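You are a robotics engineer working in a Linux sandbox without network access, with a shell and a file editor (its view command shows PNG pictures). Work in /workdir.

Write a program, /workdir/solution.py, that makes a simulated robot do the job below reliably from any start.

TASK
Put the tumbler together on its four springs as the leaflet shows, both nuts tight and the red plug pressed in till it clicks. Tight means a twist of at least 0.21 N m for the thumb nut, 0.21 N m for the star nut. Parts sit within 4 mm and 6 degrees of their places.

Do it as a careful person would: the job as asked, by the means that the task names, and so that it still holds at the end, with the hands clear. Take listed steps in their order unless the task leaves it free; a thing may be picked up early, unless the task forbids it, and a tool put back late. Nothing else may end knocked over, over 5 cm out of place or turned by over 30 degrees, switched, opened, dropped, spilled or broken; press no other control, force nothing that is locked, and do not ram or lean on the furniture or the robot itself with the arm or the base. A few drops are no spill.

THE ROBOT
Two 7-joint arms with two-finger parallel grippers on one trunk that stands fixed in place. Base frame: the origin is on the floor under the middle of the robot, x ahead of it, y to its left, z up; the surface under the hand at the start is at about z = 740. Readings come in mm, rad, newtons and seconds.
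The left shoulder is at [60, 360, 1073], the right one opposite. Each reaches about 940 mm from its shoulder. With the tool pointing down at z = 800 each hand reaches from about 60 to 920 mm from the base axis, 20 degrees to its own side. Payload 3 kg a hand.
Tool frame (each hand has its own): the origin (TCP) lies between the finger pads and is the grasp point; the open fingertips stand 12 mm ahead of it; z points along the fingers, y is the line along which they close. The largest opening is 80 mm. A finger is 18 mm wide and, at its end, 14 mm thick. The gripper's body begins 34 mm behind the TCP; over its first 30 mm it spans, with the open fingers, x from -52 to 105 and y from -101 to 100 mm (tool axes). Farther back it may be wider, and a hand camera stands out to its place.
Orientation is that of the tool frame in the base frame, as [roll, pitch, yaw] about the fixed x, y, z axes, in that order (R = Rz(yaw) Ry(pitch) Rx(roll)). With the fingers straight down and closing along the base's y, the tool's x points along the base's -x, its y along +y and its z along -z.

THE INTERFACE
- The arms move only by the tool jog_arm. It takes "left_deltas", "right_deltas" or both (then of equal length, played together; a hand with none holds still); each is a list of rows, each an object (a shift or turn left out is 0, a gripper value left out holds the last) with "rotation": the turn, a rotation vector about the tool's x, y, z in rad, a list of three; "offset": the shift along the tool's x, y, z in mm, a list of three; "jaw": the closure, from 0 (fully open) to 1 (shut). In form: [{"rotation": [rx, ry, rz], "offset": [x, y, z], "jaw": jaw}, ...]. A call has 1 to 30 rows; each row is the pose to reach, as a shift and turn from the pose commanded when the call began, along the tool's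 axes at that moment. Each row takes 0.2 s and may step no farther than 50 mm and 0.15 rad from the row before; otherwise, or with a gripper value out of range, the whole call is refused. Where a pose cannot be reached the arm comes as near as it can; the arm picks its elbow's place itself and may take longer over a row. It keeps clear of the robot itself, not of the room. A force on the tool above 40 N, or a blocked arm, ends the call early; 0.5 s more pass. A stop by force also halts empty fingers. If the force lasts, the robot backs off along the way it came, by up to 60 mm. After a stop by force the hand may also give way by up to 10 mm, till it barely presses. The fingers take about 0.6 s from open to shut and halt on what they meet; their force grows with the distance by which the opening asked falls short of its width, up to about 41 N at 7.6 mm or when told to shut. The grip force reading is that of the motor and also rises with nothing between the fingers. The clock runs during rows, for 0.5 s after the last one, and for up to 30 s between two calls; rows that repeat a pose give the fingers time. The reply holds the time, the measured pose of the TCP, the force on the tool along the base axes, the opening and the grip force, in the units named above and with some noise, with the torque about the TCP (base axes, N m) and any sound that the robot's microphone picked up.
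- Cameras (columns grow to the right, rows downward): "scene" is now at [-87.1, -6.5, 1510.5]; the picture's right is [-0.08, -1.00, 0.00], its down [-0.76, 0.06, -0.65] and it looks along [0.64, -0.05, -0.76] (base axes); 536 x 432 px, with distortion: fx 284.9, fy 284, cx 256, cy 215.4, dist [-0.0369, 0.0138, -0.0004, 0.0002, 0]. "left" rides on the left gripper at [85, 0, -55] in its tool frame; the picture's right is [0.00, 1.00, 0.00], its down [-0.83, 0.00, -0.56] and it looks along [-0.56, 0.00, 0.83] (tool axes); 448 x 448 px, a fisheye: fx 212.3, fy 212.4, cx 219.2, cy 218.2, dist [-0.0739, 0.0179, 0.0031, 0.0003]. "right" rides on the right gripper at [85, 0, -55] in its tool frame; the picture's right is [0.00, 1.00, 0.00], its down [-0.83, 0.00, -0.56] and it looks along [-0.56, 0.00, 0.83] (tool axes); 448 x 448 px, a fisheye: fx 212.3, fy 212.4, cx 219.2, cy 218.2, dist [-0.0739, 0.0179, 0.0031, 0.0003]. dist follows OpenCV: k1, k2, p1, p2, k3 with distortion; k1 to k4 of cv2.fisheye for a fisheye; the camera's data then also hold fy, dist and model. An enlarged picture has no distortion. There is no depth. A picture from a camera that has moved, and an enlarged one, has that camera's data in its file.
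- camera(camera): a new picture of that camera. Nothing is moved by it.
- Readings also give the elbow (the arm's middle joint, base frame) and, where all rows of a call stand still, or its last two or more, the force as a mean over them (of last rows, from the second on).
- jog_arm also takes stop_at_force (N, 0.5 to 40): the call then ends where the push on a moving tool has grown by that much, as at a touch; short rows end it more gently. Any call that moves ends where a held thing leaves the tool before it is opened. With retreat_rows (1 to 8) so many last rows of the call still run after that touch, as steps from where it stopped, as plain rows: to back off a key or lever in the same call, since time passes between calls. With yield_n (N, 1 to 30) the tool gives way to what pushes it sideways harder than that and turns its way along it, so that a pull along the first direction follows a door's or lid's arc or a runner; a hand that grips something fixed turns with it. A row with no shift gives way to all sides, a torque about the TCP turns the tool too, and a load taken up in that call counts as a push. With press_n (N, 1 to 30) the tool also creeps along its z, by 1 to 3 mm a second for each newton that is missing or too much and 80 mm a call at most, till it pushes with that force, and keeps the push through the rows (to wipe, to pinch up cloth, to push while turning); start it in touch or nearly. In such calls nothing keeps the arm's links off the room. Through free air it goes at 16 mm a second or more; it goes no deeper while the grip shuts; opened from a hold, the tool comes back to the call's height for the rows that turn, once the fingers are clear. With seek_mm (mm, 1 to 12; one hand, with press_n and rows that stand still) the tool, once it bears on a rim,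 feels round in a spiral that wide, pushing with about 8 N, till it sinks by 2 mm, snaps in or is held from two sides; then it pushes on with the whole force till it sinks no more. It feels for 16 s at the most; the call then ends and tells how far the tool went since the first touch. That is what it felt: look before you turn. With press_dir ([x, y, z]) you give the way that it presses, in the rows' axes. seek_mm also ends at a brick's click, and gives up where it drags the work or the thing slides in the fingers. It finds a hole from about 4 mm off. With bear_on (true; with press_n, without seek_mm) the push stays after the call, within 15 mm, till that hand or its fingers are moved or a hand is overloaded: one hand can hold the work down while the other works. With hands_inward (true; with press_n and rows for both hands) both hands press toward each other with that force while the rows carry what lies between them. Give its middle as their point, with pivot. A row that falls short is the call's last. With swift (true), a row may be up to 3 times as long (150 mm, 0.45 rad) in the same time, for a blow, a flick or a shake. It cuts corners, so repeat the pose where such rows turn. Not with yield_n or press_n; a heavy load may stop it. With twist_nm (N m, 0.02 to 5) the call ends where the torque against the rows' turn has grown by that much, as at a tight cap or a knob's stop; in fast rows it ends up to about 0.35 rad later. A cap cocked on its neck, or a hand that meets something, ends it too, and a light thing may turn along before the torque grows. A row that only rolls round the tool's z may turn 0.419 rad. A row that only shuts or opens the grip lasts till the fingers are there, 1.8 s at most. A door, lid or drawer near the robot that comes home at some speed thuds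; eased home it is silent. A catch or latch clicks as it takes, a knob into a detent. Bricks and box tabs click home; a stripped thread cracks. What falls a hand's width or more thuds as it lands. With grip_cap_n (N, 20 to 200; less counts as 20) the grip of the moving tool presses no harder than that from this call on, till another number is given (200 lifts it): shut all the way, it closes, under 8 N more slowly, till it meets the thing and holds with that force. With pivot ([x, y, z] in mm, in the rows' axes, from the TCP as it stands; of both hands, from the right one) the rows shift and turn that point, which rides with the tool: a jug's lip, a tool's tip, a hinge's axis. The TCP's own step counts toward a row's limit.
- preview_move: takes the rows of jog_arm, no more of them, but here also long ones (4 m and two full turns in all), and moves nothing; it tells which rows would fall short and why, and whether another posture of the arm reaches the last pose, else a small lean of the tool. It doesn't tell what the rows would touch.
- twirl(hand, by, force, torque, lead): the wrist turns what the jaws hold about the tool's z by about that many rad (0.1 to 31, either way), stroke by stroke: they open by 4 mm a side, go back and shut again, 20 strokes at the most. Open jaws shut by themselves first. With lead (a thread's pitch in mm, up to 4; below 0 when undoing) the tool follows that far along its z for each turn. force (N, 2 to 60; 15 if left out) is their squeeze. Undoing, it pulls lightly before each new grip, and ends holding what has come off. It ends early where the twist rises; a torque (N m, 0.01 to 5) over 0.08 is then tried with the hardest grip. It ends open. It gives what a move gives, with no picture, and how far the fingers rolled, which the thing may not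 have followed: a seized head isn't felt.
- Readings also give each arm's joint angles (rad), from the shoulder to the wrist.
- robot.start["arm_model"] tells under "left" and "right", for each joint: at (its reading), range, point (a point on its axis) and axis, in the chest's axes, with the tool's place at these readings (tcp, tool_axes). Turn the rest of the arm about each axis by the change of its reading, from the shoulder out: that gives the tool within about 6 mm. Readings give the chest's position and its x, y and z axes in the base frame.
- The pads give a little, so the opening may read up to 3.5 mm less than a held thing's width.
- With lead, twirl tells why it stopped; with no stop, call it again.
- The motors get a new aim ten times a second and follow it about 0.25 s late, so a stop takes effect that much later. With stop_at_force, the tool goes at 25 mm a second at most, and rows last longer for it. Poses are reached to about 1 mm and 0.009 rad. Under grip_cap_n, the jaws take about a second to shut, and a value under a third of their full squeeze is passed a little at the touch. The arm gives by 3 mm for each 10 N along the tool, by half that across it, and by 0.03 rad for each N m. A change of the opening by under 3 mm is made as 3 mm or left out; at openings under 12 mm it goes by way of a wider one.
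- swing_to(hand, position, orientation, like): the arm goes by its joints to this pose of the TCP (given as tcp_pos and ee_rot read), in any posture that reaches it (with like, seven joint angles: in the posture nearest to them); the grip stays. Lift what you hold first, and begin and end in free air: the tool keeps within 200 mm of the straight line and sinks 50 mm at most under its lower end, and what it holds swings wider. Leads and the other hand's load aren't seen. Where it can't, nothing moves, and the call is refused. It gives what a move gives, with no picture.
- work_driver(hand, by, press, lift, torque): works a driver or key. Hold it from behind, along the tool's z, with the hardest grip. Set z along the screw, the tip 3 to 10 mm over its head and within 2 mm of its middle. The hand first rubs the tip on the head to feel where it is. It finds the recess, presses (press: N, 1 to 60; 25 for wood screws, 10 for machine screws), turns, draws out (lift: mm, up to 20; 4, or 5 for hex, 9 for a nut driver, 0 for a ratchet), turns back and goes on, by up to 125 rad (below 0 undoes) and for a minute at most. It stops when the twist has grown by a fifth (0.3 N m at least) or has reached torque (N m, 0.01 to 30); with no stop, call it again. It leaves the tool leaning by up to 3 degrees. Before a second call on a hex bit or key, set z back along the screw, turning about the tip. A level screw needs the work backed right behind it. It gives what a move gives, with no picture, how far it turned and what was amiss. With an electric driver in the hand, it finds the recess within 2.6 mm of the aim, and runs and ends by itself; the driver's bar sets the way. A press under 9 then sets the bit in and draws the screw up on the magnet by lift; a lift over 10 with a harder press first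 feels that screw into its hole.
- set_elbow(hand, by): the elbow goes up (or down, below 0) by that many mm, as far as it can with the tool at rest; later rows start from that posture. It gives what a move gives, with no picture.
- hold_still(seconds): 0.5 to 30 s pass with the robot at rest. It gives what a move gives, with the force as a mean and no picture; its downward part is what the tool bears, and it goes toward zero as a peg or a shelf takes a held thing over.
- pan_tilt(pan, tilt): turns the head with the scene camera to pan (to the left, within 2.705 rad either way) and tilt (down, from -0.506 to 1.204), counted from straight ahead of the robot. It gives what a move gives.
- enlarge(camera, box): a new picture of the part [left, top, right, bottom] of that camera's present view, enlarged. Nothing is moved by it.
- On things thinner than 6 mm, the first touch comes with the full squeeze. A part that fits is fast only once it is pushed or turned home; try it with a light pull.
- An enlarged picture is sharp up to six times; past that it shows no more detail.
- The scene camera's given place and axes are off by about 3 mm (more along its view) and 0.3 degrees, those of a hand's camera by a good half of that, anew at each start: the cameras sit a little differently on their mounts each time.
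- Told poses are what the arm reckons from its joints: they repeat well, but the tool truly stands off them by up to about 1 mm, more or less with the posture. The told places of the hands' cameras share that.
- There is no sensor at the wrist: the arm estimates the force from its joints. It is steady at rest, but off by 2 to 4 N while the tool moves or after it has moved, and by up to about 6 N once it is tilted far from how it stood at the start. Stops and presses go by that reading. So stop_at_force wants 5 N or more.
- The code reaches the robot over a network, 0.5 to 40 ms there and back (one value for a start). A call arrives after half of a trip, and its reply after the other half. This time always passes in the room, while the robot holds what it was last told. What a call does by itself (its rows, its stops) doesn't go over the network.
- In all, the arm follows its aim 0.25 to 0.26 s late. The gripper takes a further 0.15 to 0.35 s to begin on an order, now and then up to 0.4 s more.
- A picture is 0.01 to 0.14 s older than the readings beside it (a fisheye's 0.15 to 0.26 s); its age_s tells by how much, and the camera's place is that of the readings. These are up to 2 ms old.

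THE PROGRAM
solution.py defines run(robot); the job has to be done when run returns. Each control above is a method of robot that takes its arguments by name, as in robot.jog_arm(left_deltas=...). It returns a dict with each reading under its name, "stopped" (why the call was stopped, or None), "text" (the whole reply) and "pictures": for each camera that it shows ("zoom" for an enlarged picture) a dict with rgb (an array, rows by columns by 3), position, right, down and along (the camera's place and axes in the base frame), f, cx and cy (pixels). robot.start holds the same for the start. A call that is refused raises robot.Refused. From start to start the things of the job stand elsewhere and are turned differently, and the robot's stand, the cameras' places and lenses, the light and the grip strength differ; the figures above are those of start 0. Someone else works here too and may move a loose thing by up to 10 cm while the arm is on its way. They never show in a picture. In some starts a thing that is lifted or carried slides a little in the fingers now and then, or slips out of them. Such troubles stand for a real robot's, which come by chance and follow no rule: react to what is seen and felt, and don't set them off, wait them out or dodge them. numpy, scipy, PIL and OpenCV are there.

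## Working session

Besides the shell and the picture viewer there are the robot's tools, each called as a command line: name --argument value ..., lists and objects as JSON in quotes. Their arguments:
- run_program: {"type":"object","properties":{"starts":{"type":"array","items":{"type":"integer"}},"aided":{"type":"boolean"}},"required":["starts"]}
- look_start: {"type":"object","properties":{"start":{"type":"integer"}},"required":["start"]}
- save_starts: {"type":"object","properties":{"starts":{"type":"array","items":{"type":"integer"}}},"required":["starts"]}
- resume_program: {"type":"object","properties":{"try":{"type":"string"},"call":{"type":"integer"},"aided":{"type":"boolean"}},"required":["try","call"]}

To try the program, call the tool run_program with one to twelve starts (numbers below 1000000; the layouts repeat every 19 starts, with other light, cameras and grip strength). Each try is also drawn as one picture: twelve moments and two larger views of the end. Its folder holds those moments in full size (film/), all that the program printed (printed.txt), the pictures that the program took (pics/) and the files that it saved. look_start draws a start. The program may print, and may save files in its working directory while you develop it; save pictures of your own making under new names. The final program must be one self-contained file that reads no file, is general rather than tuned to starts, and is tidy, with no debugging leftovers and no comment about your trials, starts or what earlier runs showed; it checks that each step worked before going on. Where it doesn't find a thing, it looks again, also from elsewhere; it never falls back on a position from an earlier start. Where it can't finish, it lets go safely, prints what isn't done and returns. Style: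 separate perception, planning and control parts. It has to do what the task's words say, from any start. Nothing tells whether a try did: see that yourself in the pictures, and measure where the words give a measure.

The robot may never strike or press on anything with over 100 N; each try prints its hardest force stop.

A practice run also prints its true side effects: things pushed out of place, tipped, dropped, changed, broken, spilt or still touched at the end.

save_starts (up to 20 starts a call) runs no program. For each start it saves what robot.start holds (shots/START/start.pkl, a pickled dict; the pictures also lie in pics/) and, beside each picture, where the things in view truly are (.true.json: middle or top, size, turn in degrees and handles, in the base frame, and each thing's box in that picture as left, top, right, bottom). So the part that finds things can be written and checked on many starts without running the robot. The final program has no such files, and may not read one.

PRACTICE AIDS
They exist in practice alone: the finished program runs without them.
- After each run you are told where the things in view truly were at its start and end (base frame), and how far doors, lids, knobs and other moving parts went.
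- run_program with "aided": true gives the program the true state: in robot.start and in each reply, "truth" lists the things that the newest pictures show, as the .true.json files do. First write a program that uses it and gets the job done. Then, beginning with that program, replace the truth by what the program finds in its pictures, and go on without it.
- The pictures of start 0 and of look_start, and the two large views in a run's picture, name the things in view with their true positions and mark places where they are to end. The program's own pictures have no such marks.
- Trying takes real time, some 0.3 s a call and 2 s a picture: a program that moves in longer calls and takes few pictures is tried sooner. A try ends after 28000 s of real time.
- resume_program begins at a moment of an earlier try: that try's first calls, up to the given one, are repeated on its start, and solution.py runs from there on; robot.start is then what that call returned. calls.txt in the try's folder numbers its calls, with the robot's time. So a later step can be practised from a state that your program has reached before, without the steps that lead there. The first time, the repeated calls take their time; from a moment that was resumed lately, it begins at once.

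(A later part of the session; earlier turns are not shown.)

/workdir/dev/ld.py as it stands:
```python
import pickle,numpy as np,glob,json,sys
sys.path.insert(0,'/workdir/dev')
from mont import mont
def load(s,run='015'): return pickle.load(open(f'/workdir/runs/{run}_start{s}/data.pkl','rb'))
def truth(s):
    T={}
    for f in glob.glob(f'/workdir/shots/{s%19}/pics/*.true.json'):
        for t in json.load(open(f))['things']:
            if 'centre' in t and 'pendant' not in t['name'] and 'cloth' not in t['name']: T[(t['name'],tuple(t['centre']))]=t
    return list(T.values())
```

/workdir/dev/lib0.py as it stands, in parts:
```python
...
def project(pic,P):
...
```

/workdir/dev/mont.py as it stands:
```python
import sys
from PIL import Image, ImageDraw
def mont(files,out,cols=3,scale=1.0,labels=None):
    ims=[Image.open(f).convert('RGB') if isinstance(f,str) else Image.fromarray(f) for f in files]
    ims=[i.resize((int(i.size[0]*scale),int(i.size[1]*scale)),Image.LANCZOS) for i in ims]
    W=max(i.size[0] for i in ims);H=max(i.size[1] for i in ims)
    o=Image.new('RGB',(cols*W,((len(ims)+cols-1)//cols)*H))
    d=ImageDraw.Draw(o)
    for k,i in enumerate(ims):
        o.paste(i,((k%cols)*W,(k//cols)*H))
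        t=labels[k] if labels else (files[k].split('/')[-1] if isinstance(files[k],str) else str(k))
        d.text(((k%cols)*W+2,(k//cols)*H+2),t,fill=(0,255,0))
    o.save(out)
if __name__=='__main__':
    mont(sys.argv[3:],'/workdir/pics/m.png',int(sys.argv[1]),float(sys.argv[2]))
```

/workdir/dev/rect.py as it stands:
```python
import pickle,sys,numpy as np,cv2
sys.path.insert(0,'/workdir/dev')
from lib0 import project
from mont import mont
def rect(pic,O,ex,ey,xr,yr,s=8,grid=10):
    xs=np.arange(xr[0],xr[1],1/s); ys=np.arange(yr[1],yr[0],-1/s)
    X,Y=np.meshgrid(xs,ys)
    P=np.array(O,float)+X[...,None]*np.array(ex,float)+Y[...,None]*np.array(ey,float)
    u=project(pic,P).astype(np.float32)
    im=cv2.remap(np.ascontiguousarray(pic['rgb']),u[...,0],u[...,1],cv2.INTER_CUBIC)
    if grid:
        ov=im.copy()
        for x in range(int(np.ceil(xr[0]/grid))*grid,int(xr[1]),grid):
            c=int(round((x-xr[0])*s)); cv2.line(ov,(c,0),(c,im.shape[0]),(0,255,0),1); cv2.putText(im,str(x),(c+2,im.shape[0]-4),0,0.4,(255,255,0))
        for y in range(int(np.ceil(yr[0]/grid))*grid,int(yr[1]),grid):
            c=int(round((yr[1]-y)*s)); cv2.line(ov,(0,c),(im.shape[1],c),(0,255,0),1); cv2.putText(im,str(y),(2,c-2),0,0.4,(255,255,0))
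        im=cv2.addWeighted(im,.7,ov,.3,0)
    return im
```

View /workdir/pics/m.png

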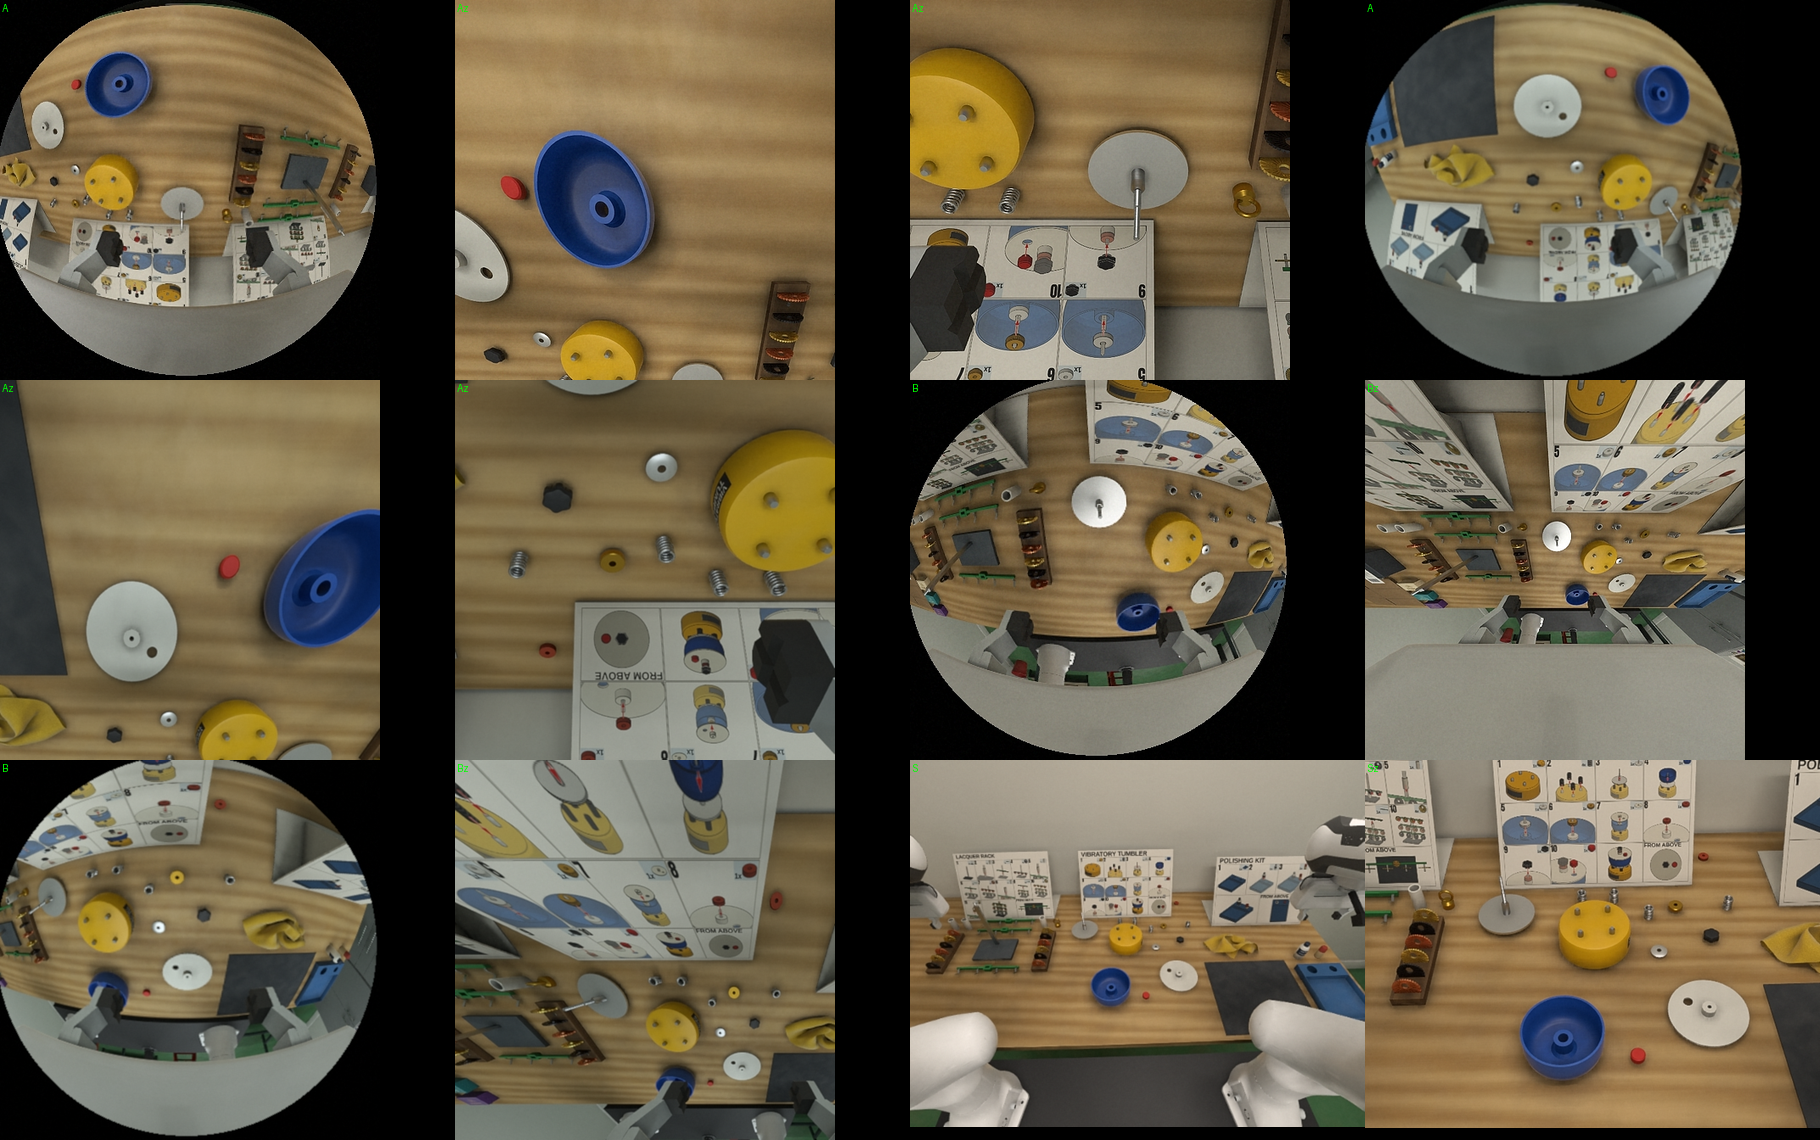

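```bash
cd /workdir; head -3 runs/015_start10/calls.txt | cut -c1-200; sed -n 72,90p runs/015_start10/calls.txt | cut -c1-160; python3 - <<'E'
import sys; sys.path.insert(0,'dev')
from ld import *
D=load(10)
for x in D:
    if x['tag']=='cal': print(x['last']['left_tcp_pos'],x['last']['left_ee_rot'],x['last']['right_tcp_pos'],x['last']['right_ee_rot'])
D=load(7)
d=[x for x in D if x['tag'][:3] in('cal','fin','hi:','lo:')]
mont([x['pic']['rgb'] for x in d],'pics/m.png',8,0.55,[x['tag'] for x in d])
E
```

```text
1 1.3 s jog_arm
2 2.4 s jog_arm
3 3.4 s hold_still
72 79.8 s enlarge
73 80.7 s jog_arm
74 82.2 s jog_arm
75 84.1 s jog_arm
76 87.2 s jog_arm
77 89.7 s jog_arm
78 90.7 s hold_still
79 90.7 s enlarge
80 93.6 s jog_arm
81 94.6 s hold_still
82 94.6 s enlarge
83 97.7 s jog_arm
84 98.7 s hold_still
85 98.7 s enlarge
86 101.6 s jog_arm
87 102.6 s hold_still
88 102.6 s enlarge
89 105.8 s jog_arm
90 108.8 s jog_arm
[639.6, -74.9, 900.0] [3.136, 0.002, -1.941] [379.9, -519.7, 1099.9] [-3.138, 0.002, -3.14]
[639.8, -75.1, 899.8] [3.138, 0.0, 2.845] [379.9, -519.7, 1099.9] [-3.138, 0.002, -3.14]
[639.5, -74.7, 900.0] [3.138, -0.002, 1.342] [379.8, -519.8, 1099.9] [-3.138, 0.002, -3.14]
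[639.9, -74.4, 899.9] [3.14, -0.002, -0.154] [379.9, -519.8, 1099.9] [-3.138, 0.002, -3.14]
[381.1, 520.0, 1100.6] [-3.142, -0.005, -3.141] [639.7, -74.9, 898.4] [-3.138, 0.005, 1.946]
[381.1, 519.9, 1100.6] [-3.142, -0.005, -3.141] [639.3, -75.1, 898.6] [-3.133, 0.003, -2.841]
[381.1, 519.9, 1100.6] [-3.142, -0.005, -3.141] [639.4, -75.3, 898.7] [-3.141, -0.003, -1.342]
[381.1, 519.9, 1100.6] [-3.142, -0.005, -3.141] [639.0, -75.4, 898.5] [3.14, 0.0, 0.162]
```

View /workdir/pics/m.png

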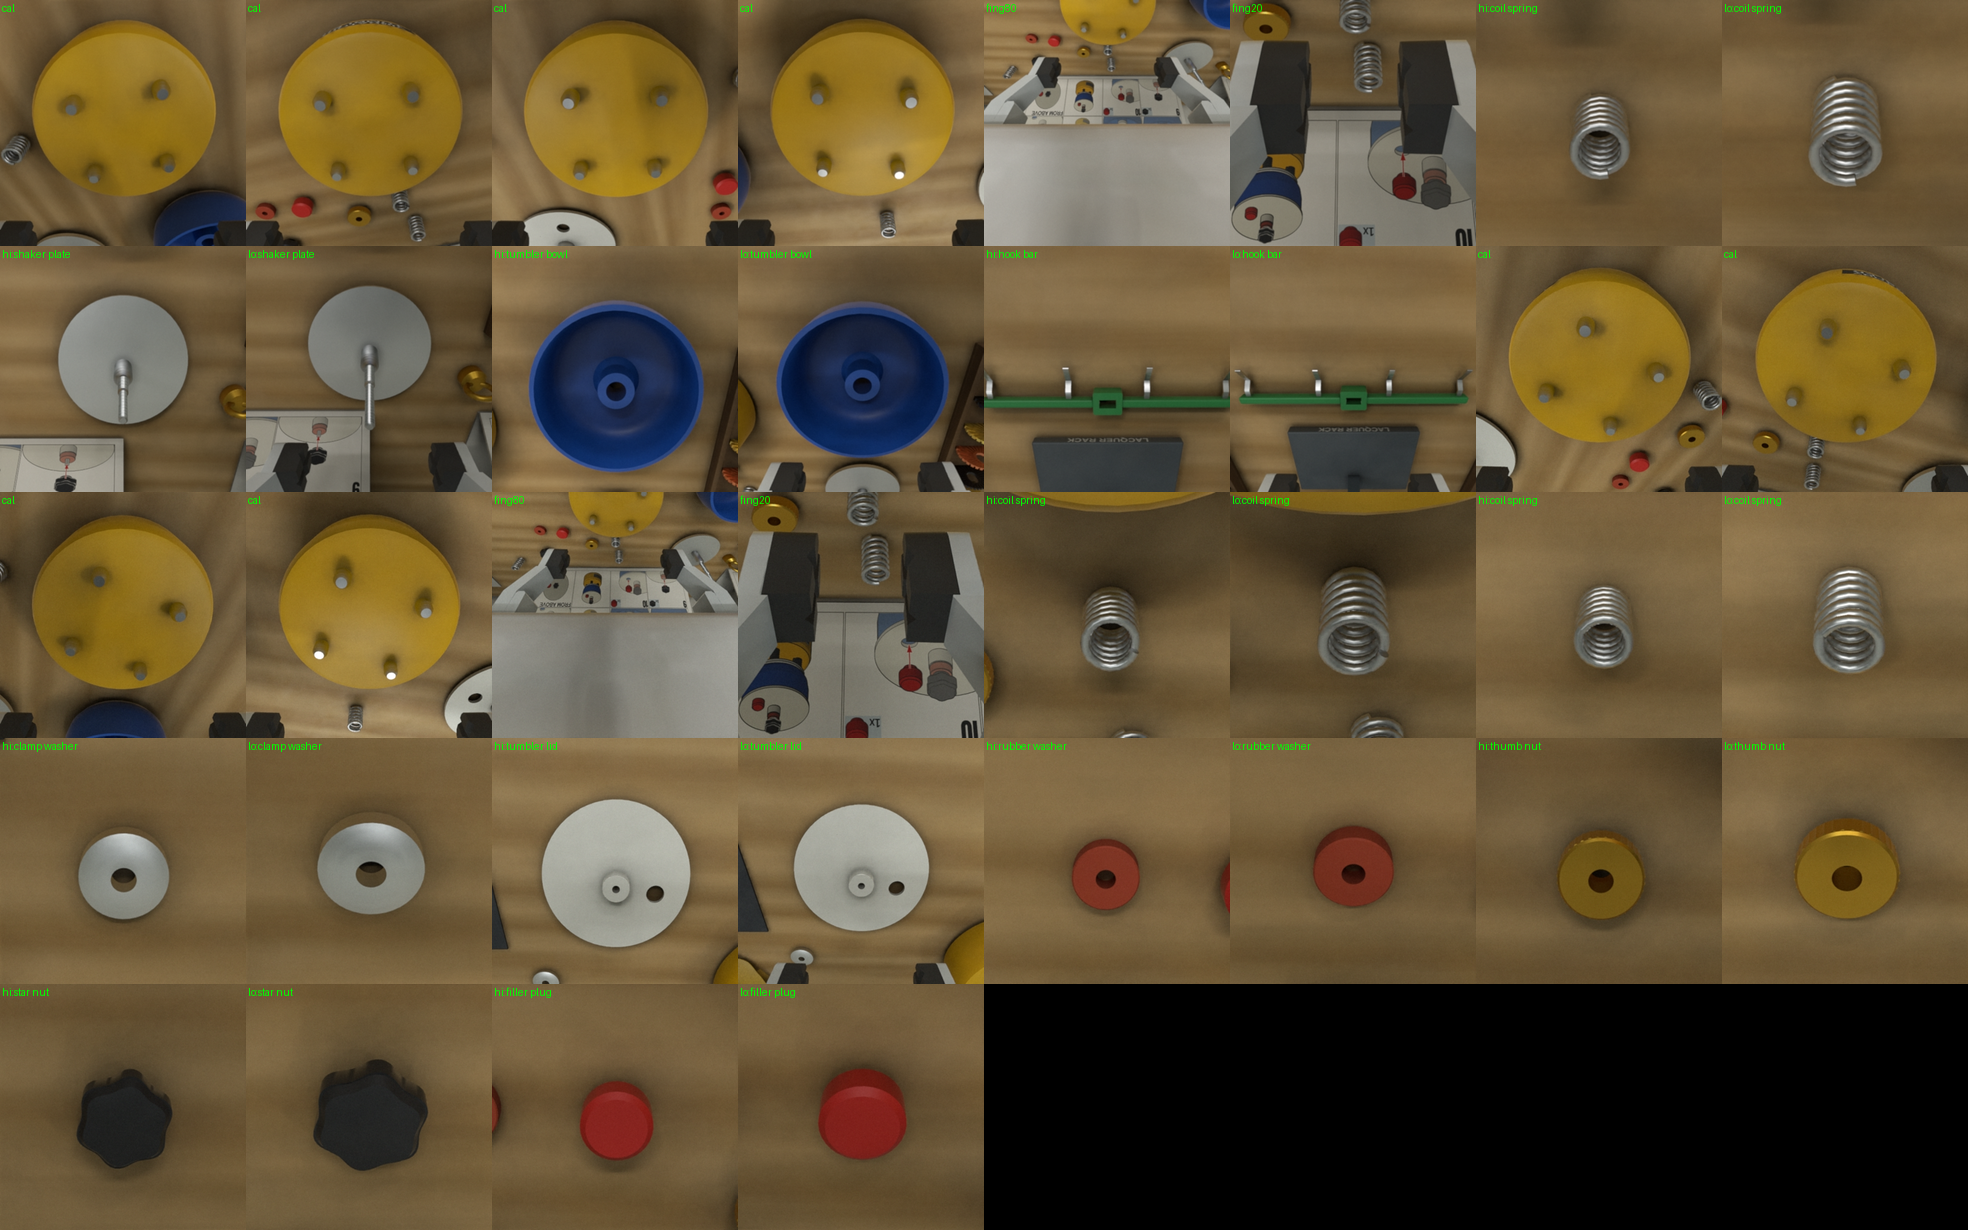

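```bash
cd /workdir; python3 - <<'E'
import sys; sys.path.insert(0,'dev')
from ld import *
from rect import rect
from scipy.spatial.transform import Rotation as Rot
ims=[]
for n in('hand_x','hand_y'):
    d=pickle.load(open(f'runs/004_start0/{n}.pkl','rb')); l=d['last']
    p=np.array(l['left_tcp_pos']); R=Rot.from_euler('xyz',l['left_ee_rot']).as_matrix()
    v=R.T@(d['pic']['position']-p); print(n,v)
    ex=R[:,0] if abs(v[1])>abs(v[0]) else R[:,1]
    ims.append(rect(d['pic'],p,ex,-R[:,2],(-140,140),(-20,260),2.2,20))
D=load(1)
z=[x for x in D if x['tag']=='Sz'][0]['pic']
mont(ims,'pics/m.png',2,1)
E
```

```text
hand_x [   1.53636934 -230.09879314    0.63636898]
hand_y [-2.29801829e+02  5.61711329e-01 -6.04981596e-02]
```

View /workdir/pics/m.png

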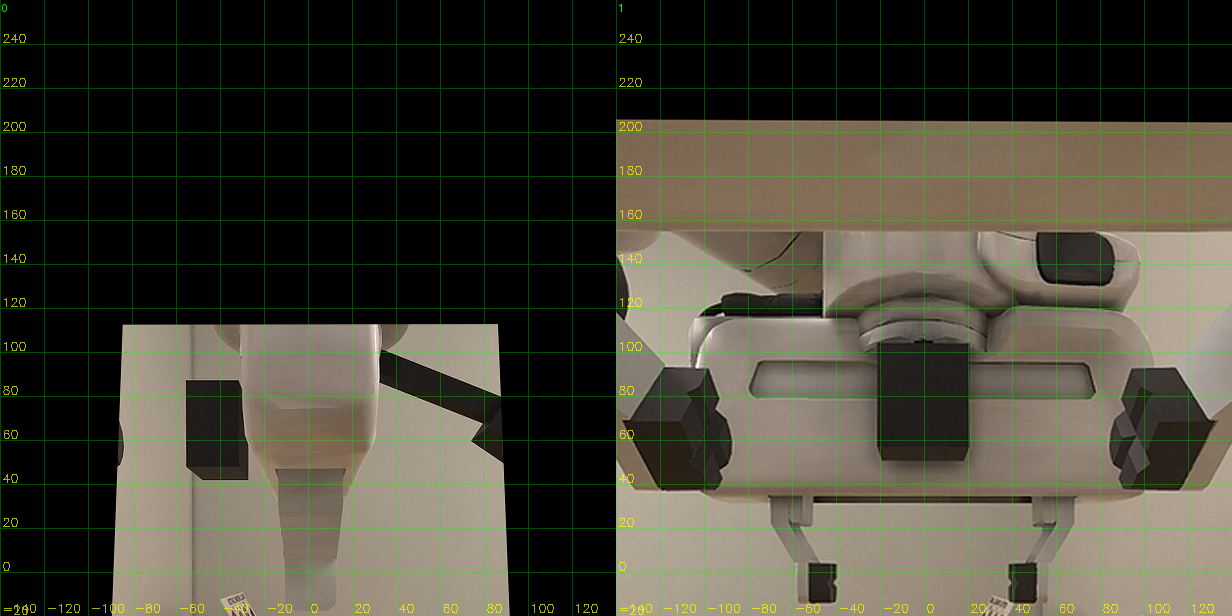

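```bash
cd /workdir; cat > dev/t1.py <<'E'
import sys; sys.path.insert(0,'dev')
from ld import *
import cv2
from lib0 import project
from rect import rect
def feat(rgb):
    L=np.log(cv2.GaussianBlur(rgb.astype(np.float32),(0,0),0.8)+4)
    return np.dstack([L[...,0]-L[...,1],L[...,1]-L[...,2],L[...,1]])
tops={'coil spring':(770,8.3),'clamp washer':(747,10),'thumb nut':(754,9),'rubber washer':(748,8),'star nut':(759,8),'filler plug':(758,7),'tumbler lid':(749,55),'shaker plate':(754,45),'tumbler bowl':(760,45),'tumbler base':(800,58)}
for s in (1,2,7,9,10,15):
    D=load(s); T=truth(s)
    for x in D:
        if x['tag'] in('A','B','Sz') or x['tag'][:3]=='lo:' and 0:
            p=x['pic']; F=feat(p['rgb'])
            X,Y=np.meshgrid(np.arange(330,700,8.),np.arange(-250,250,8.)); u=project(p,np.dstack([X,Y,X*0+740]).reshape(-1,3)).round().astype(int)
            ok=(u>=0).all(1)&(u[:,0]<F.shape[1])&(u[:,1]<F.shape[0]); w=F[u[ok,1],u[ok,0]]; m=np.median(w,0); sd=1.48*np.median(abs(w-m),0)
            print(s,x['tag'],'wood',m.round(2),sd.round(3))
    for x in D:
        if x['tag'][:3] in('lo:','hi:') and x['tag'][3:] in tops:
            n=x['tag'][3:]; p=x['pic']; F=feat(p['rgb']); z,r=tops[n]
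            t=min([t for t in T if t['name']==n],key=lambda t:min(np.hypot(*(np.array(t['centre'][:2])-x['last'][h+'_tcp_pos'][:2])) for h in('left','right')))
            a=np.linspace(0,6.28,40); C=np.array(t['centre'][:2])
            def ring(r,z):
                u=project(p,np.c_[C[0]+r*np.cos(a),C[1]+r*np.sin(a),a*0+z]).round().astype(int).clip(0,447); return np.median(F[u[:,1],u[:,0]],0)
            w=ring(t['size'][0]/2+14,740)
            if x['tag'][:2]=='hi': print('     ',x['tag'],(ring(r,z)-w).round(2),'wood',w.round(2))
E
python3 dev/t1.py > /tmp/o; grep -v hi: /tmp/o; grep hi: /tmp/o | sort | awk '{$1=$1};1'
```

```text
1 A wood [0.2  0.41 4.77] [0.033 0.059 0.193]
1 A wood [0.15 0.39 4.77] [0.037 0.064 0.191]
1 B wood [0.19 0.38 4.79] [0.031 0.056 0.164]
1 B wood [0.14 0.36 4.82] [0.034 0.068 0.153]
1 Sz wood [0.24 0.44 4.77] [0.036 0.053 0.144]
2 A wood [0.   0.07 5.56] [0.001 0.099 0.001]
2 A wood [0.17 0.38 4.84] [0.027 0.038 0.127]
2 B wood [0.   0.   5.56] [0.001 0.001 0.001]
2 B wood [0.16 0.35 4.92] [0.026 0.037 0.124]
2 Sz wood [0.19 0.43 4.96] [0.025 0.043 0.117]
7 A wood [0.2  0.4  4.72] [0.028 0.055 0.176]
7 A wood [0.19 0.41 4.65] [0.027 0.05  0.174]
7 B wood [0.19 0.37 4.7 ] [0.032 0.075 0.205]
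7 B wood [0.18 0.36 4.78] [0.028 0.059 0.185]
7 Sz wood [0.18 0.42 4.74] [0.029 0.05  0.155]
9 A wood [0.14 0.35 4.9 ] [0.034 0.057 0.204]
9 A wood [0.15 0.37 4.79] [0.035 0.055 0.219]
9 B wood [0.12 0.3  4.87] [0.035 0.069 0.234]
9 B wood [0.14 0.33 4.73] [0.035 0.078 0.23 ]
9 Sz wood [0.18 0.38 4.88] [0.033 0.053 0.171]
10 A wood [0.21 0.39 4.78] [0.036 0.05  0.211]
10 A wood [0.18 0.38 4.85] [0.038 0.061 0.221]
10 B wood [0.2  0.35 4.8 ] [0.037 0.061 0.21 ]
10 B wood [0.17 0.35 4.87] [0.038 0.076 0.203]
10 Sz wood [0.2  0.39 4.77] [0.036 0.052 0.165]
15 A wood [0.18 0.4  4.62] [0.027 0.054 0.228]
15 A wood [0.23 0.4  4.64] [0.03  0.057 0.237]
15 B wood [0.17 0.36 4.63] [0.027 0.05  0.232]
15 B wood [0.22 0.36 4.79] [0.03  0.071 0.244]
15 Sz wood [0.19 0.41 4.74] [0.031 0.052 0.17 ]
hi:clamp washer [-0.2 -0.35 0.35] wood [0.16 0.38 4.57]
hi:clamp washer [-0.2 -0.36 0.4 ] wood [0.15 0.4 4.58]
hi:clamp washer [-0.23 -0.39 0.35] wood [0.21 0.43 4.62]
hi:clamp washer [-0.23 -0.4 0.44] wood [0.21 0.45 4.55]
hi:coil spring [ 0. -0. -0.] wood [-0. 0.02 5.56]
hi:coil spring [-0. 0.01 0. ] wood [0. 0. 5.56]
hi:coil spring [-0.04 -0.11 -0.02] wood [0.15 0.41 4.47]
hi:coil spring [-0.1 -0.17 -0.08] wood [0.17 0.43 4.47]
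hi:coil spring [-0.11 -0.2 -0.21] wood [0.22 0.41 4.73]
hi:coil spring [-0.16 -0.32 -0.11] wood [0.18 0.4 4.37]
hi:coil spring [-0.17 -0.3 0.1 ] wood [0.23 0.41 4.41]
hi:coil spring [-0.17 -0.32 0.12] wood [0.23 0.4 4.47]
hi:coil spring [-0.18 -0.31 0.24] wood [0.16 0.38 4.48]
hi:coil spring [-0.18 -0.32 0.04] wood [0.14 0.35 4.72]
hi:coil spring [-0.19 -0.33 0.22] wood [0.18 0.4 4.64]
hi:coil spring [-0.2 -0.34 0.03] wood [0.19 0.4 4.63]
hi:coil spring [-0.2 -0.34 0.39] wood [0.18 0.4 4.42]
hi:coil spring [-0.2 -0.36 0.3 ] wood [0.16 0.39 4.52]
hi:coil spring [-0.21 -0.35 0.24] wood [0.16 0.39 4.5 ]
hi:coil spring [-0.22 -0.38 0.21] wood [0.21 0.44 4.51]
hi:filler plug [ 0.56 -0.02 -0.56] wood [0. 0.15 5.56]
hi:filler plug [ 0.96 -0.31 -0.69] wood [0.21 0.41 4.62]
hi:filler plug [ 1.03 -0.26 -0.87] wood [0.15 0.38 4.67]
hi:filler plug [ 1.05 -0.28 -0.86] wood [0.2 0.42 4.54]
hi:rubber washer [ 0.62 -0.05 -0.69] wood [0.25 0.42 4.58]
hi:rubber washer [ 0.62 -0.09 -0.54] wood [0.19 0.4 4.65]
hi:rubber washer [ 0.63 -0.09 -0.57] wood [0.17 0.4 4.54]
hi:rubber washer [ 0.64 -0.06 -0.62] wood [0.2 0.41 4.65]
hi:shaker plate [ 0. -0.15 0. ] wood [0. 0.15 5.56]
hi:shaker plate [-0.21 -0.35 0.42] wood [0.2 0.4 4.51]
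hi:shaker plate [-0.21 -0.36 0.37] wood [0.15 0.36 4.74]
hi:shaker plate [-0.21 -0.37 0.37] wood [0.18 0.41 4.58]
hi:shaker plate [-0.21 -0.37 0.37] wood [0.21 0.43 4.64]
hi:star nut [-0.19 -0.37 -0.87] wood [0.22 0.4 4.35]
hi:star nut [-0.22 -0.39 -0.84] wood [0.15 0.4 4.56]
hi:star nut [-0.22 -0.4 -0.85] wood [0.2 0.43 4.44]
hi:thumb nut [0.05 0.73 0.08] wood [0.16 0.38 4.56]
hi:thumb nut [0.05 0.76 0.11] wood [0.23 0.41 4.42]
hi:thumb nut [0.05 0.77 0.01] wood [0.2 0.41 4.48]
hi:thumb nut [0.06 0.78 0.03] wood [0.15 0.41 4.48]
hi:tumbler bowl [ 0.1 -0.02 -0.31] wood [-0.36 -0.47 4.31]
hi:tumbler bowl [ 0.11 0.04 -0.38] wood [-0.46 -0.59 4.37]
hi:tumbler bowl [ 0.12 0.05 -0.3 ] wood [-0.42 -0.55 4.25]
hi:tumbler bowl [ 0.22 0.1 -0.41] wood [-0.48 -0.58 4.22]
hi:tumbler bowl [ 0.39 0.15 -0.24] wood [-0.65 -0.67 4.21]
hi:tumbler bowl [-0.02 -0.39 -0.4 ] wood [-0.25 -0.03 5.5 ]
hi:tumbler lid [-0.19 -0.34 0.41] wood [0.15 0.39 4.53]
hi:tumbler lid [-0.19 -0.34 0.46] wood [0.18 0.4 4.82]
hi:tumbler lid [-0.19 -0.34 0.47] wood [0.19 0.41 4.67]
hi:tumbler lid [-0.2 -0.34 0.45] wood [0.19 0.38 4.71]
hi:tumbler lid [-0.2 -0.34 0.48] wood [0.16 0.38 4.58]
hi:tumbler lid [-0.2 -0.35 0.54] wood [0.23 0.41 4.46]
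```

```bash
cd /workdir; python3 - <<'E'
import sys; sys.path.insert(0,'dev')
from ld import *
from PIL import Image
D=load(2)
d=[x for x in D][:26]
mont([x['pic']['rgb'] for x in d]+['shots/2/pics/000_left.png','runs/015_start2/pics/000_left.png'],'pics/m.png',7,0.5,[x['tag'] for x in d]+['shot','run0'])
for s in range(19):
    print(s,[ (np.array(Image.open(f'shots/{s}/pics/000_{c}.png'))[60:200,120:330].mean((0,1))).round() for c in('left','right','scene')])
E
```

```text
0 [array([93., 77., 63.]), array([122.,  98.,  68.]), array([124., 113.,  97.])]
1 [array([124., 102.,  70.]), array([103.,  95.,  71.]), array([146., 134., 117.])]
2 [array([247., 249., 233.]), array([120., 108.,  81.]), array([159., 153., 136.])]
3 [array([129., 110.,  79.]), array([123., 107.,  78.]), array([138., 136., 122.])]
4 [array([106.,  86.,  60.]), array([102.,  85.,  63.]), array([125., 120., 111.])]
5 [array([144., 112.,  70.]), array([128., 106.,  76.]), array([153., 145., 136.])]
6 [array([100.,  82.,  61.]), array([107.,  93.,  68.]), array([113., 111., 103.])]
7 [array([91., 79., 59.]), array([99., 85., 59.]), array([135., 134., 121.])]
8 [array([121., 102.,  70.]), array([131., 109.,  73.]), array([143., 137., 121.])]
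9 [array([118., 107.,  85.]), array([111.,  99.,  72.]), array([155., 148., 133.])]
10 [array([131., 107.,  71.]), array([111., 100.,  79.]), array([153., 149., 139.])]
11 [array([132., 110.,  69.]), array([133., 110.,  77.]), array([152., 143., 121.])]
12 [array([117.,  98.,  71.]), array([111.,  98.,  70.]), array([149., 145., 132.])]
13 [array([114.,  93.,  66.]), array([128., 109.,  72.]), array([148., 140., 118.])]
14 [array([111.,  98.,  77.]), array([128., 112.,  75.]), array([151., 146., 126.])]
15 [array([90., 79., 63.]), array([127., 102.,  70.]), array([139., 137., 123.])]
16 [array([110.,  93.,  68.]), array([105.,  89.,  63.]), array([111., 102.,  86.])]
17 [array([143., 116.,  84.]), array([126., 102.,  70.]), array([152., 143., 125.])]
18 [array([106.,  86.,  57.]), array([128., 107.,  69.]), array([126., 130., 119.])]
```

View /workdir/pics/m.png

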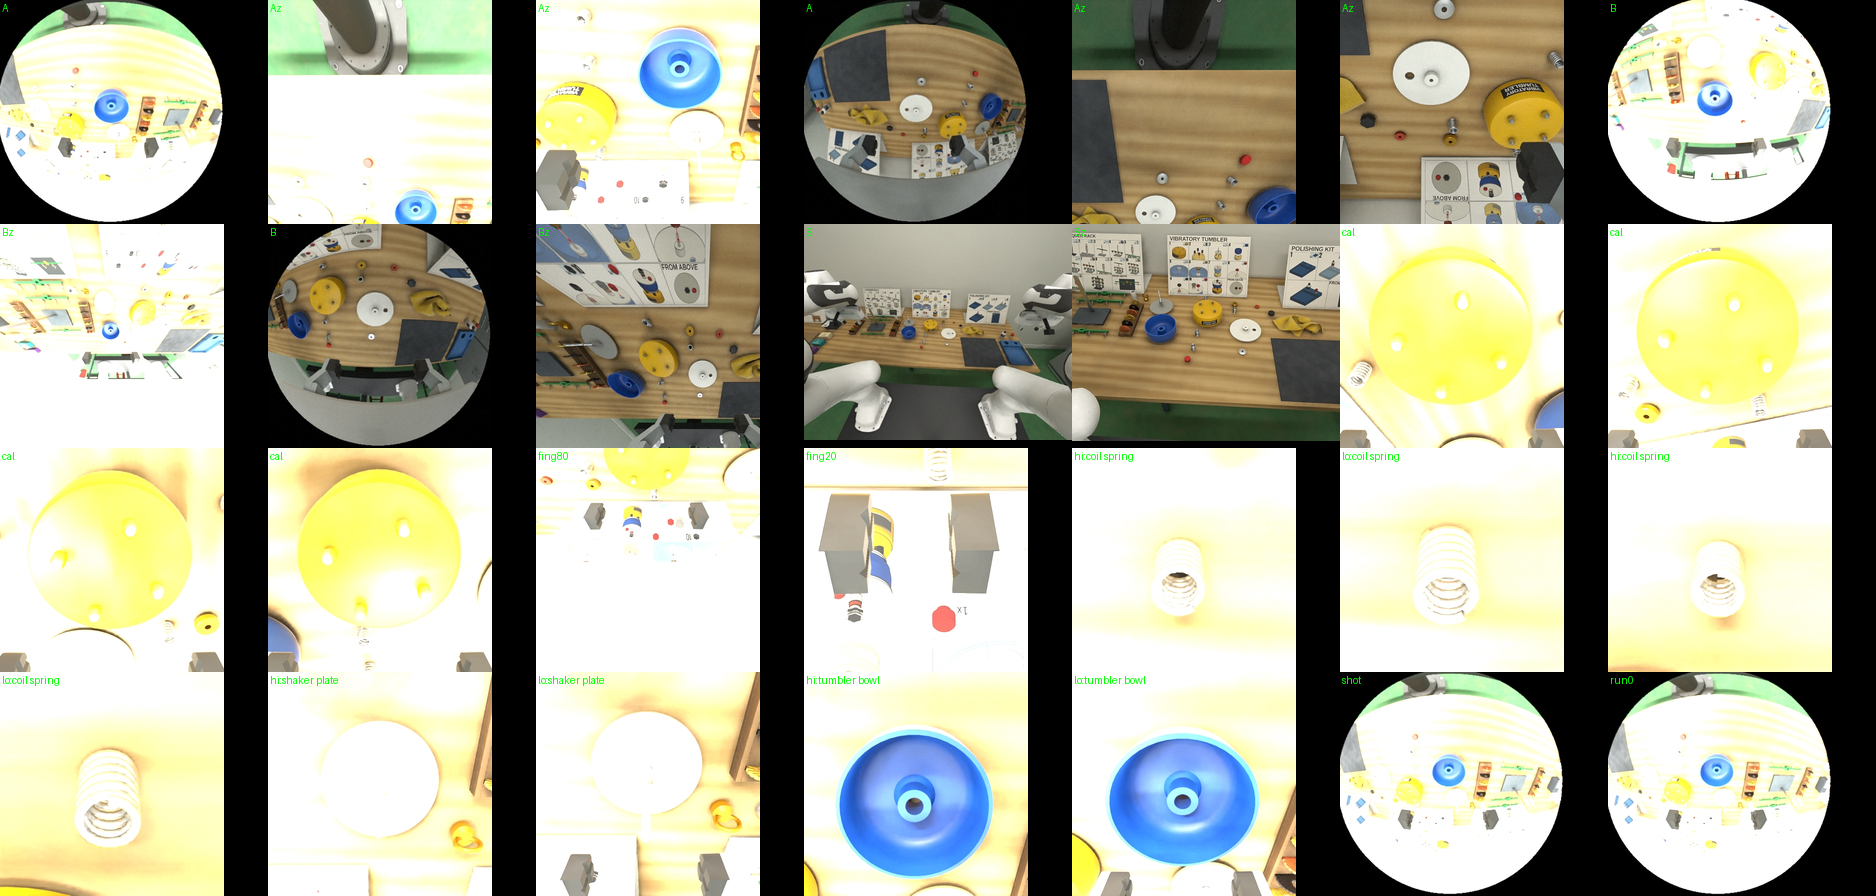

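save_starts --starts '[19,20,21,22,23,24,25,26,27,28,29,30,31,32,33,34,35,36,37,38]'

```text
shots/19: start.pkl, pics/000_scene.true.json, pics/000_right.true.json, pics/000_left.true.json
shots/20: start.pkl, pics/000_scene.true.json, pics/000_right.true.json, pics/000_left.true.json
shots/21: start.pkl, pics/000_scene.true.json, pics/000_right.true.json, pics/000_left.true.json
shots/22: start.pkl, pics/000_scene.true.json, pics/000_right.true.json, pics/000_left.true.json
shots/23: start.pkl, pics/000_scene.true.json, pics/000_right.true.json, pics/000_left.true.json
shots/24: start.pkl, pics/000_scene.true.json, pics/000_right.true.json, pics/000_left.true.json
shots/25: start.pkl, pics/000_scene.true.json, pics/000_right.true.json, pics/000_left.true.json
shots/26: start.pkl, pics/000_scene.true.json, pics/000_right.true.json, pics/000_left.true.json
shots/27: start.pkl, pics/000_scene.true.json, pics/000_right.true.json, pics/000_left.true.json
shots/28: start.pkl, pics/000_scene.true.json, pics/000_right.true.json, pics/000_left.true.json
shots/29: start.pkl, pics/000_scene.true.json, pics/000_right.true.json, pics/000_left.true.json
shots/30: start.pkl, pics/000_scene.true.json, pics/000_right.true.json, pics/000_left.true.json
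shots/31: start.pkl, pics/000_scene.true.json, pics/000_right.true.json, pics/000_left.true.json
shots/32: start.pkl, pics/000_scene.true.json, pics/000_right.true.json, pics/000_left.true.json
shots/33: start.pkl, pics/000_scene.true.json, pics/000_right.true.json, pics/000_left.true.json
shots/34: start.pkl, pics/000_scene.true.json, pics/000_right.true.json, pics/000_left.true.json
shots/35: start.pkl, pics/000_scene.true.json, pics/000_right.true.json, pics/000_left.true.json
shots/36: start.pkl, pics/000_scene.true.json, pics/000_right.true.json, pics/000_left.true.json
shots/37: start.pkl, pics/000_scene.true.json, pics/000_right.true.json, pics/000_left.true.json
shots/38: start.pkl, pics/000_scene.true.json, pics/000_right.true.json, pics/000_left.true.json
```

save_starts --starts '[39,40,41,42,43,44,45,46,47,48,49,50,51,52,53,54,55,56,57,59]'

```text
shots/39: start.pkl, pics/000_scene.true.json, pics/000_right.true.json, pics/000_left.true.json
shots/40: start.pkl, pics/000_scene.true.json, pics/000_right.true.json, pics/000_left.true.json
shots/41: start.pkl, pics/000_scene.true.json, pics/000_right.true.json, pics/000_left.true.json
shots/42: start.pkl, pics/000_scene.true.json, pics/000_right.true.json, pics/000_left.true.json
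shots/43: start.pkl, pics/000_scene.true.json, pics/000_right.true.json, pics/000_left.true.json
shots/44: start.pkl, pics/000_scene.true.json, pics/000_right.true.json, pics/000_left.true.json
shots/45: start.pkl, pics/000_scene.true.json, pics/000_right.true.json, pics/000_left.true.json
shots/46: start.pkl, pics/000_scene.true.json, pics/000_right.true.json, pics/000_left.true.json
shots/47: start.pkl, pics/000_scene.true.json, pics/000_right.true.json, pics/000_left.true.json
shots/48: start.pkl, pics/000_scene.true.json, pics/000_right.true.json, pics/000_left.true.json
shots/49: start.pkl, pics/000_scene.true.json, pics/000_right.true.json, pics/000_left.true.json
shots/50: start.pkl, pics/000_scene.true.json, pics/000_right.true.json, pics/000_left.true.json
shots/51: start.pkl, pics/000_scene.true.json, pics/000_right.true.json, pics/000_left.true.json
shots/52: start.pkl, pics/000_scene.true.json, pics/000_right.true.json, pics/000_left.true.json
shots/53: start.pkl, pics/000_scene.true.json, pics/000_right.true.json, pics/000_left.true.json
shots/54: start.pkl, pics/000_scene.true.json, pics/000_right.true.json, pics/000_left.true.json
shots/55: start.pkl, pics/000_scene.true.json, pics/000_right.true.json, pics/000_left.true.json
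shots/56: start.pkl, pics/000_scene.true.json, pics/000_right.true.json, pics/000_left.true.json
shots/57: start.pkl, pics/000_scene.true.json, pics/000_right.true.json, pics/000_left.true.json
shots/59: start.pkl, pics/000_scene.true.json, pics/000_right.true.json, pics/000_left.true.json
```

```bash
cd /workdir; python3 - <<'E'
import sys; sys.path.insert(0,'dev')
from ld import *
from PIL import Image
for s in list(range(19,58))+[59]:
    o=[]
    for c in('left','right','scene'):
        a=np.array(Image.open(f'shots/{s}/pics/000_{c}.png'))[60:200,120:330]
        o.append(f"{a.mean():.0f}/{(a.max(2)>250).mean():.2f}")
    d=pickle.load(open(f'shots/{s}/start.pkl','rb'))
    print(s,s%19,*o,np.round(d['left_tcp_pos']),np.round(d['right_tcp_pos']),[t['centre'] for t in json.load(open(f'shots/{s}/pics/000_scene.true.json'))['things'] if t['name']=='tumbler base'],d['pictures']['left']['f'],d['pictures']['left']['cx'])
E
```

```text
19 0 84/0.00 94/0.00 113/0.00 [ 503.  165. 1031.] [ 452. -244. 1082.] [[539.0, -16.0, 776.0]] 212.3 219.2
20 1 100/0.00 96/0.00 119/0.00 [ 610.  234. 1040.] [ 526. -352. 1060.] [[629.0, -15.0, 776.0]] 212.3 219.2
21 2 75/0.00 89/0.00 126/0.00 [ 488.  207. 1038.] [ 611. -133. 1069.] [[734.0, 64.0, 776.0]] 212.3 219.2
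22 3 94/0.00 96/0.00 140/0.01 [ 564.  214. 1051.] [ 608. -276. 1108.] [[690.0, 25.0, 776.0]] 212.3 219.2
23 4 96/0.00 122/0.00 142/0.01 [ 586.  188. 1104.] [ 596. -248. 1067.] [[612.0, -7.0, 776.0]] 212.3 219.2
24 5 84/0.00 92/0.00 134/0.00 [ 591.  289. 1105.] [ 633. -236. 1052.] [[679.0, 74.0, 776.0]] 212.3 219.2
25 6 78/0.00 97/0.00 219/0.57 [ 553.  259. 1082.] [ 561. -278. 1014.] [[576.0, 53.0, 776.0]] 212.3 219.2
26 7 87/0.00 115/0.00 128/0.00 [ 547.  201. 1044.] [ 591. -272. 1096.] [[555.0, 89.0, 776.0]] 212.3 219.2
27 8 71/0.00 96/0.00 115/0.00 [ 542.  323. 1101.] [ 618. -141. 1045.] [[590.0, 25.0, 776.0]] 212.3 219.2
28 9 69/0.00 63/0.00 126/0.00 [ 480.   70. 1018.] [ 564. -336. 1057.] [[590.0, -75.0, 776.0]] 212.3 219.2
29 10 79/0.00 107/0.00 147/0.00 [ 650.  200. 1029.] [ 581. -358. 1011.] [[640.0, -75.0, 776.0]] 212.3 219.2
30 11 96/0.00 108/0.00 150/0.02 [ 528.  190. 1075.] [ 577. -220. 1090.] [[685.0, 36.0, 776.0]] 212.3 219.2
31 12 81/0.00 79/0.00 109/0.00 [ 496.  182. 1088.] [ 632. -260. 1079.] [[606.0, -46.0, 776.0]] 212.3 219.2
32 13 76/0.00 106/0.00 129/0.00 [ 567.  279. 1108.] [ 652. -179. 1072.] [[590.0, 25.0, 776.0]] 212.3 219.2
33 14 94/0.00 93/0.00 133/0.00 [ 631.  115. 1006.] [ 490. -363. 1040.] [[584.0, -42.0, 776.0]] 212.3 219.2
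34 15 75/0.00 96/0.00 116/0.00 [ 504.  150. 1054.] [ 517. -348. 1022.] [[580.0, -130.0, 776.0]] 212.3 219.2
35 16 65/0.00 85/0.00 113/0.00 [ 528.  141. 1032.] [ 618. -321. 1005.] [[594.0, -102.0, 776.0]] 212.3 219.2
36 17 89/0.00 98/0.00 129/0.00 [ 552.  196. 1099.] [ 535. -214. 1006.] [[597.0, -19.0, 776.0]] 212.3 219.2
37 18 68/0.00 94/0.00 111/0.00 [ 584.  347. 1024.] [ 645. -224. 1077.] [[591.0, 45.0, 776.0]] 212.3 219.2
38 0 86/0.00 117/0.00 132/0.00 [ 606.  123. 1031.] [ 580. -322. 1008.] [[539.0, -16.0, 776.0]] 212.3 219.2
39 1 98/0.00 108/0.00 152/0.00 [ 603.  180. 1043.] [ 458. -268. 1037.] [[629.0, -15.0, 776.0]] 212.3 219.2
40 2 92/0.00 68/0.00 144/0.00 [ 535.  320. 1022.] [ 394. -615. 1004.] [[734.0, 64.0, 776.0]] 212.3 219.2
41 3 103/0.00 92/0.00 120/0.00 [ 518.  175. 1043.] [ 541. -334. 1079.] [[690.0, 25.0, 776.0]] 212.3 219.2
42 4 81/0.00 84/0.00 97/0.00 [ 623.  203. 1064.] [ 492. -301. 1018.] [[612.0, -7.0, 776.0]] 212.3 219.2
43 5 97/0.00 109/0.00 158/0.00 [ 508.  247. 1052.] [ 517. -154. 1036.] [[679.0, 74.0, 776.0]] 212.3 219.2
44 6 88/0.00 92/0.00 109/0.00 [ 584.  200. 1043.] [ 533. -290. 1087.] [[576.0, 53.0, 776.0]] 212.3 219.2
45 7 92/0.00 105/0.00 126/0.00 [ 529.  211. 1074.] [ 660. -186. 1110.] [[555.0, 89.0, 776.0]] 212.3 219.2
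46 8 84/0.00 132/0.00 143/0.02 [ 497.  304. 1108.] [ 556. -127. 1030.] [[590.0, 25.0, 776.0]] 212.3 219.2
47 9 91/0.00 86/0.00 121/0.00 [ 514.  131. 1105.] [ 585. -336. 1107.] [[590.0, -75.0, 776.0]] 212.3 219.2
48 10 90/0.00 99/0.00 139/0.00 [ 658.  170. 1072.] [ 497. -290. 1093.] [[640.0, -75.0, 776.0]] 212.3 219.2
49 11 104/0.00 106/0.00 129/0.00 [ 568.  197. 1103.] [ 560. -265. 1103.] [[685.0, 36.0, 776.0]] 212.3 219.2
50 12 110/0.00 93/0.00 144/0.00 [ 630.  222. 1103.] [ 489. -264. 1102.] [[606.0, -46.0, 776.0]] 212.3 219.2
51 13 75/0.00 99/0.00 134/0.01 [ 530.  207. 1080.] [ 502. -152. 1112.] [[590.0, 25.0, 776.0]] 212.3 219.2
52 14 108/0.00 101/0.00 151/0.02 [ 505.  156. 1062.] [ 541. -349. 1025.] [[584.0, -42.0, 776.0]] 212.3 219.2
53 15 101/0.00 108/0.00 129/0.00 [ 585.  157. 1084.] [ 443. -271. 1082.] [[580.0, -130.0, 776.0]] 212.3 219.2
54 16 97/0.00 106/0.00 144/0.03 [ 406.   63. 1084.] [ 532. -350. 1109.] [[594.0, -102.0, 776.0]] 212.3 219.2
55 17 90/0.00 78/0.00 125/0.00 [ 575.  148. 1019.] [ 592. -362. 1093.] [[597.0, -19.0, 776.0]] 212.3 219.2
56 18 80/0.00 107/0.00 128/0.00 [ 560.  264. 1047.] [ 528. -142. 1012.] [[591.0, 45.0, 776.0]] 212.3 219.2
57 0 94/0.00 106/0.00 168/0.05 [ 511.  170. 1064.] [ 568. -261. 1054.] [[539.0, -16.0, 776.0]] 212.3 219.2
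59 2 97/0.00 97/0.00 125/0.00 [ 571.  343. 1025.] [ 633. -168. 1101.] [[734.0, 64.0, 776.0]] 212.3 219.2
```

```bash
cd /workdir; cat > dev/t2.py <<'E'
import sys; sys.path.insert(0,'dev')
from ld import *
import cv2,time
from lib0 import project
def feat(rgb,s=0.7):
    L=np.log(cv2.GaussianBlur(rgb.astype(np.float32),(0,0),s)+4)
    return np.dstack([L[...,0]-L[...,1],L[...,1]-L[...,2],L[...,1]])
def wood(p):
    F=feat(p['rgb'])
    X,Y=np.meshgrid(np.arange(350,750,8.),np.arange(-250,250,8.)); u=project(p,np.dstack([X,Y,X*0+740]).reshape(-1,3)).round().astype(int)
    ok=(u>=0).all(1)&(u[:,0]<F.shape[1])&(u[:,1]<F.shape[0]); w=F[u[ok,1],u[ok,0]]
    w=w[(w[:,0]>0.06)&(w[:,0]<0.35)&(w[:,1]>0.18)&(w[:,1]<0.7)]
    m=np.median(w,0); n=np.hypot(*m[:2]); e=m[:2]/n
    sat=(F[...,:2]@e)/n; cr=F[...,:2]@[e[1],-e[0]]
    return (sat>0.55)&(sat<1.6)&(abs(cr)<0.11)&(F[...,2]>m[2]-1.1)
out=[]
for s in (1,7,9,10,15,2):
    D=load(s); V=[x['pic'] for x in D if x['tag'] in('A','B','Sz')]
    if s==2: V=[v for v in V if v['rgb'].mean()<150]
    M=[wood(p) for p in V]
    if s==9: mont([np.where(m[...,None],0,p['rgb']).astype(np.uint8)+(m[...,None]*np.array([0,90,0])).astype(np.uint8) for m,p in zip(M,V)],'pics/m1.png',3,1.2)
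    X,Y=np.meshgrid(np.arange(1050,250,-2.),np.arange(550,-650,-2.),indexing='ij')
    def free(z):
        c=np.zeros(X.shape,int)
        for p,m in zip(V,M):
            u=project(p,np.dstack([X,Y,X*0+z])).astype(np.float32)
            c+=cv2.remap(m.astype(np.uint8),u[...,0],u[...,1],cv2.INTER_NEAREST)
        return c
    t=time.time(); c=free(745); H=np.where(c>0,0,1); occ=c==0
    for z in range(755,1030,10):
        occ=occ&(free(z)==0); H+=occ
    print(time.time()-t)
    im=cv2.applyColorMap((H*8).astype(np.uint8),cv2.COLORMAP_TURBO)[...,::-1].copy(); im[c>0]=(c[c>0]*45)[:,None]
    for t in truth(s): cv2.circle(im,(int((550-t['centre'][1])/2),int((1050-t['centre'][0])/2)),1,(255,0,0),-1)
    out.append(im)
mont(out,'pics/m.png',3,1)
E
python3 dev/t2.py
```

```text
1.4221241474151611
1.3546960353851318
0.8983800411224365
1.294877052307129
1.0364911556243896
0.5679125785827637
```

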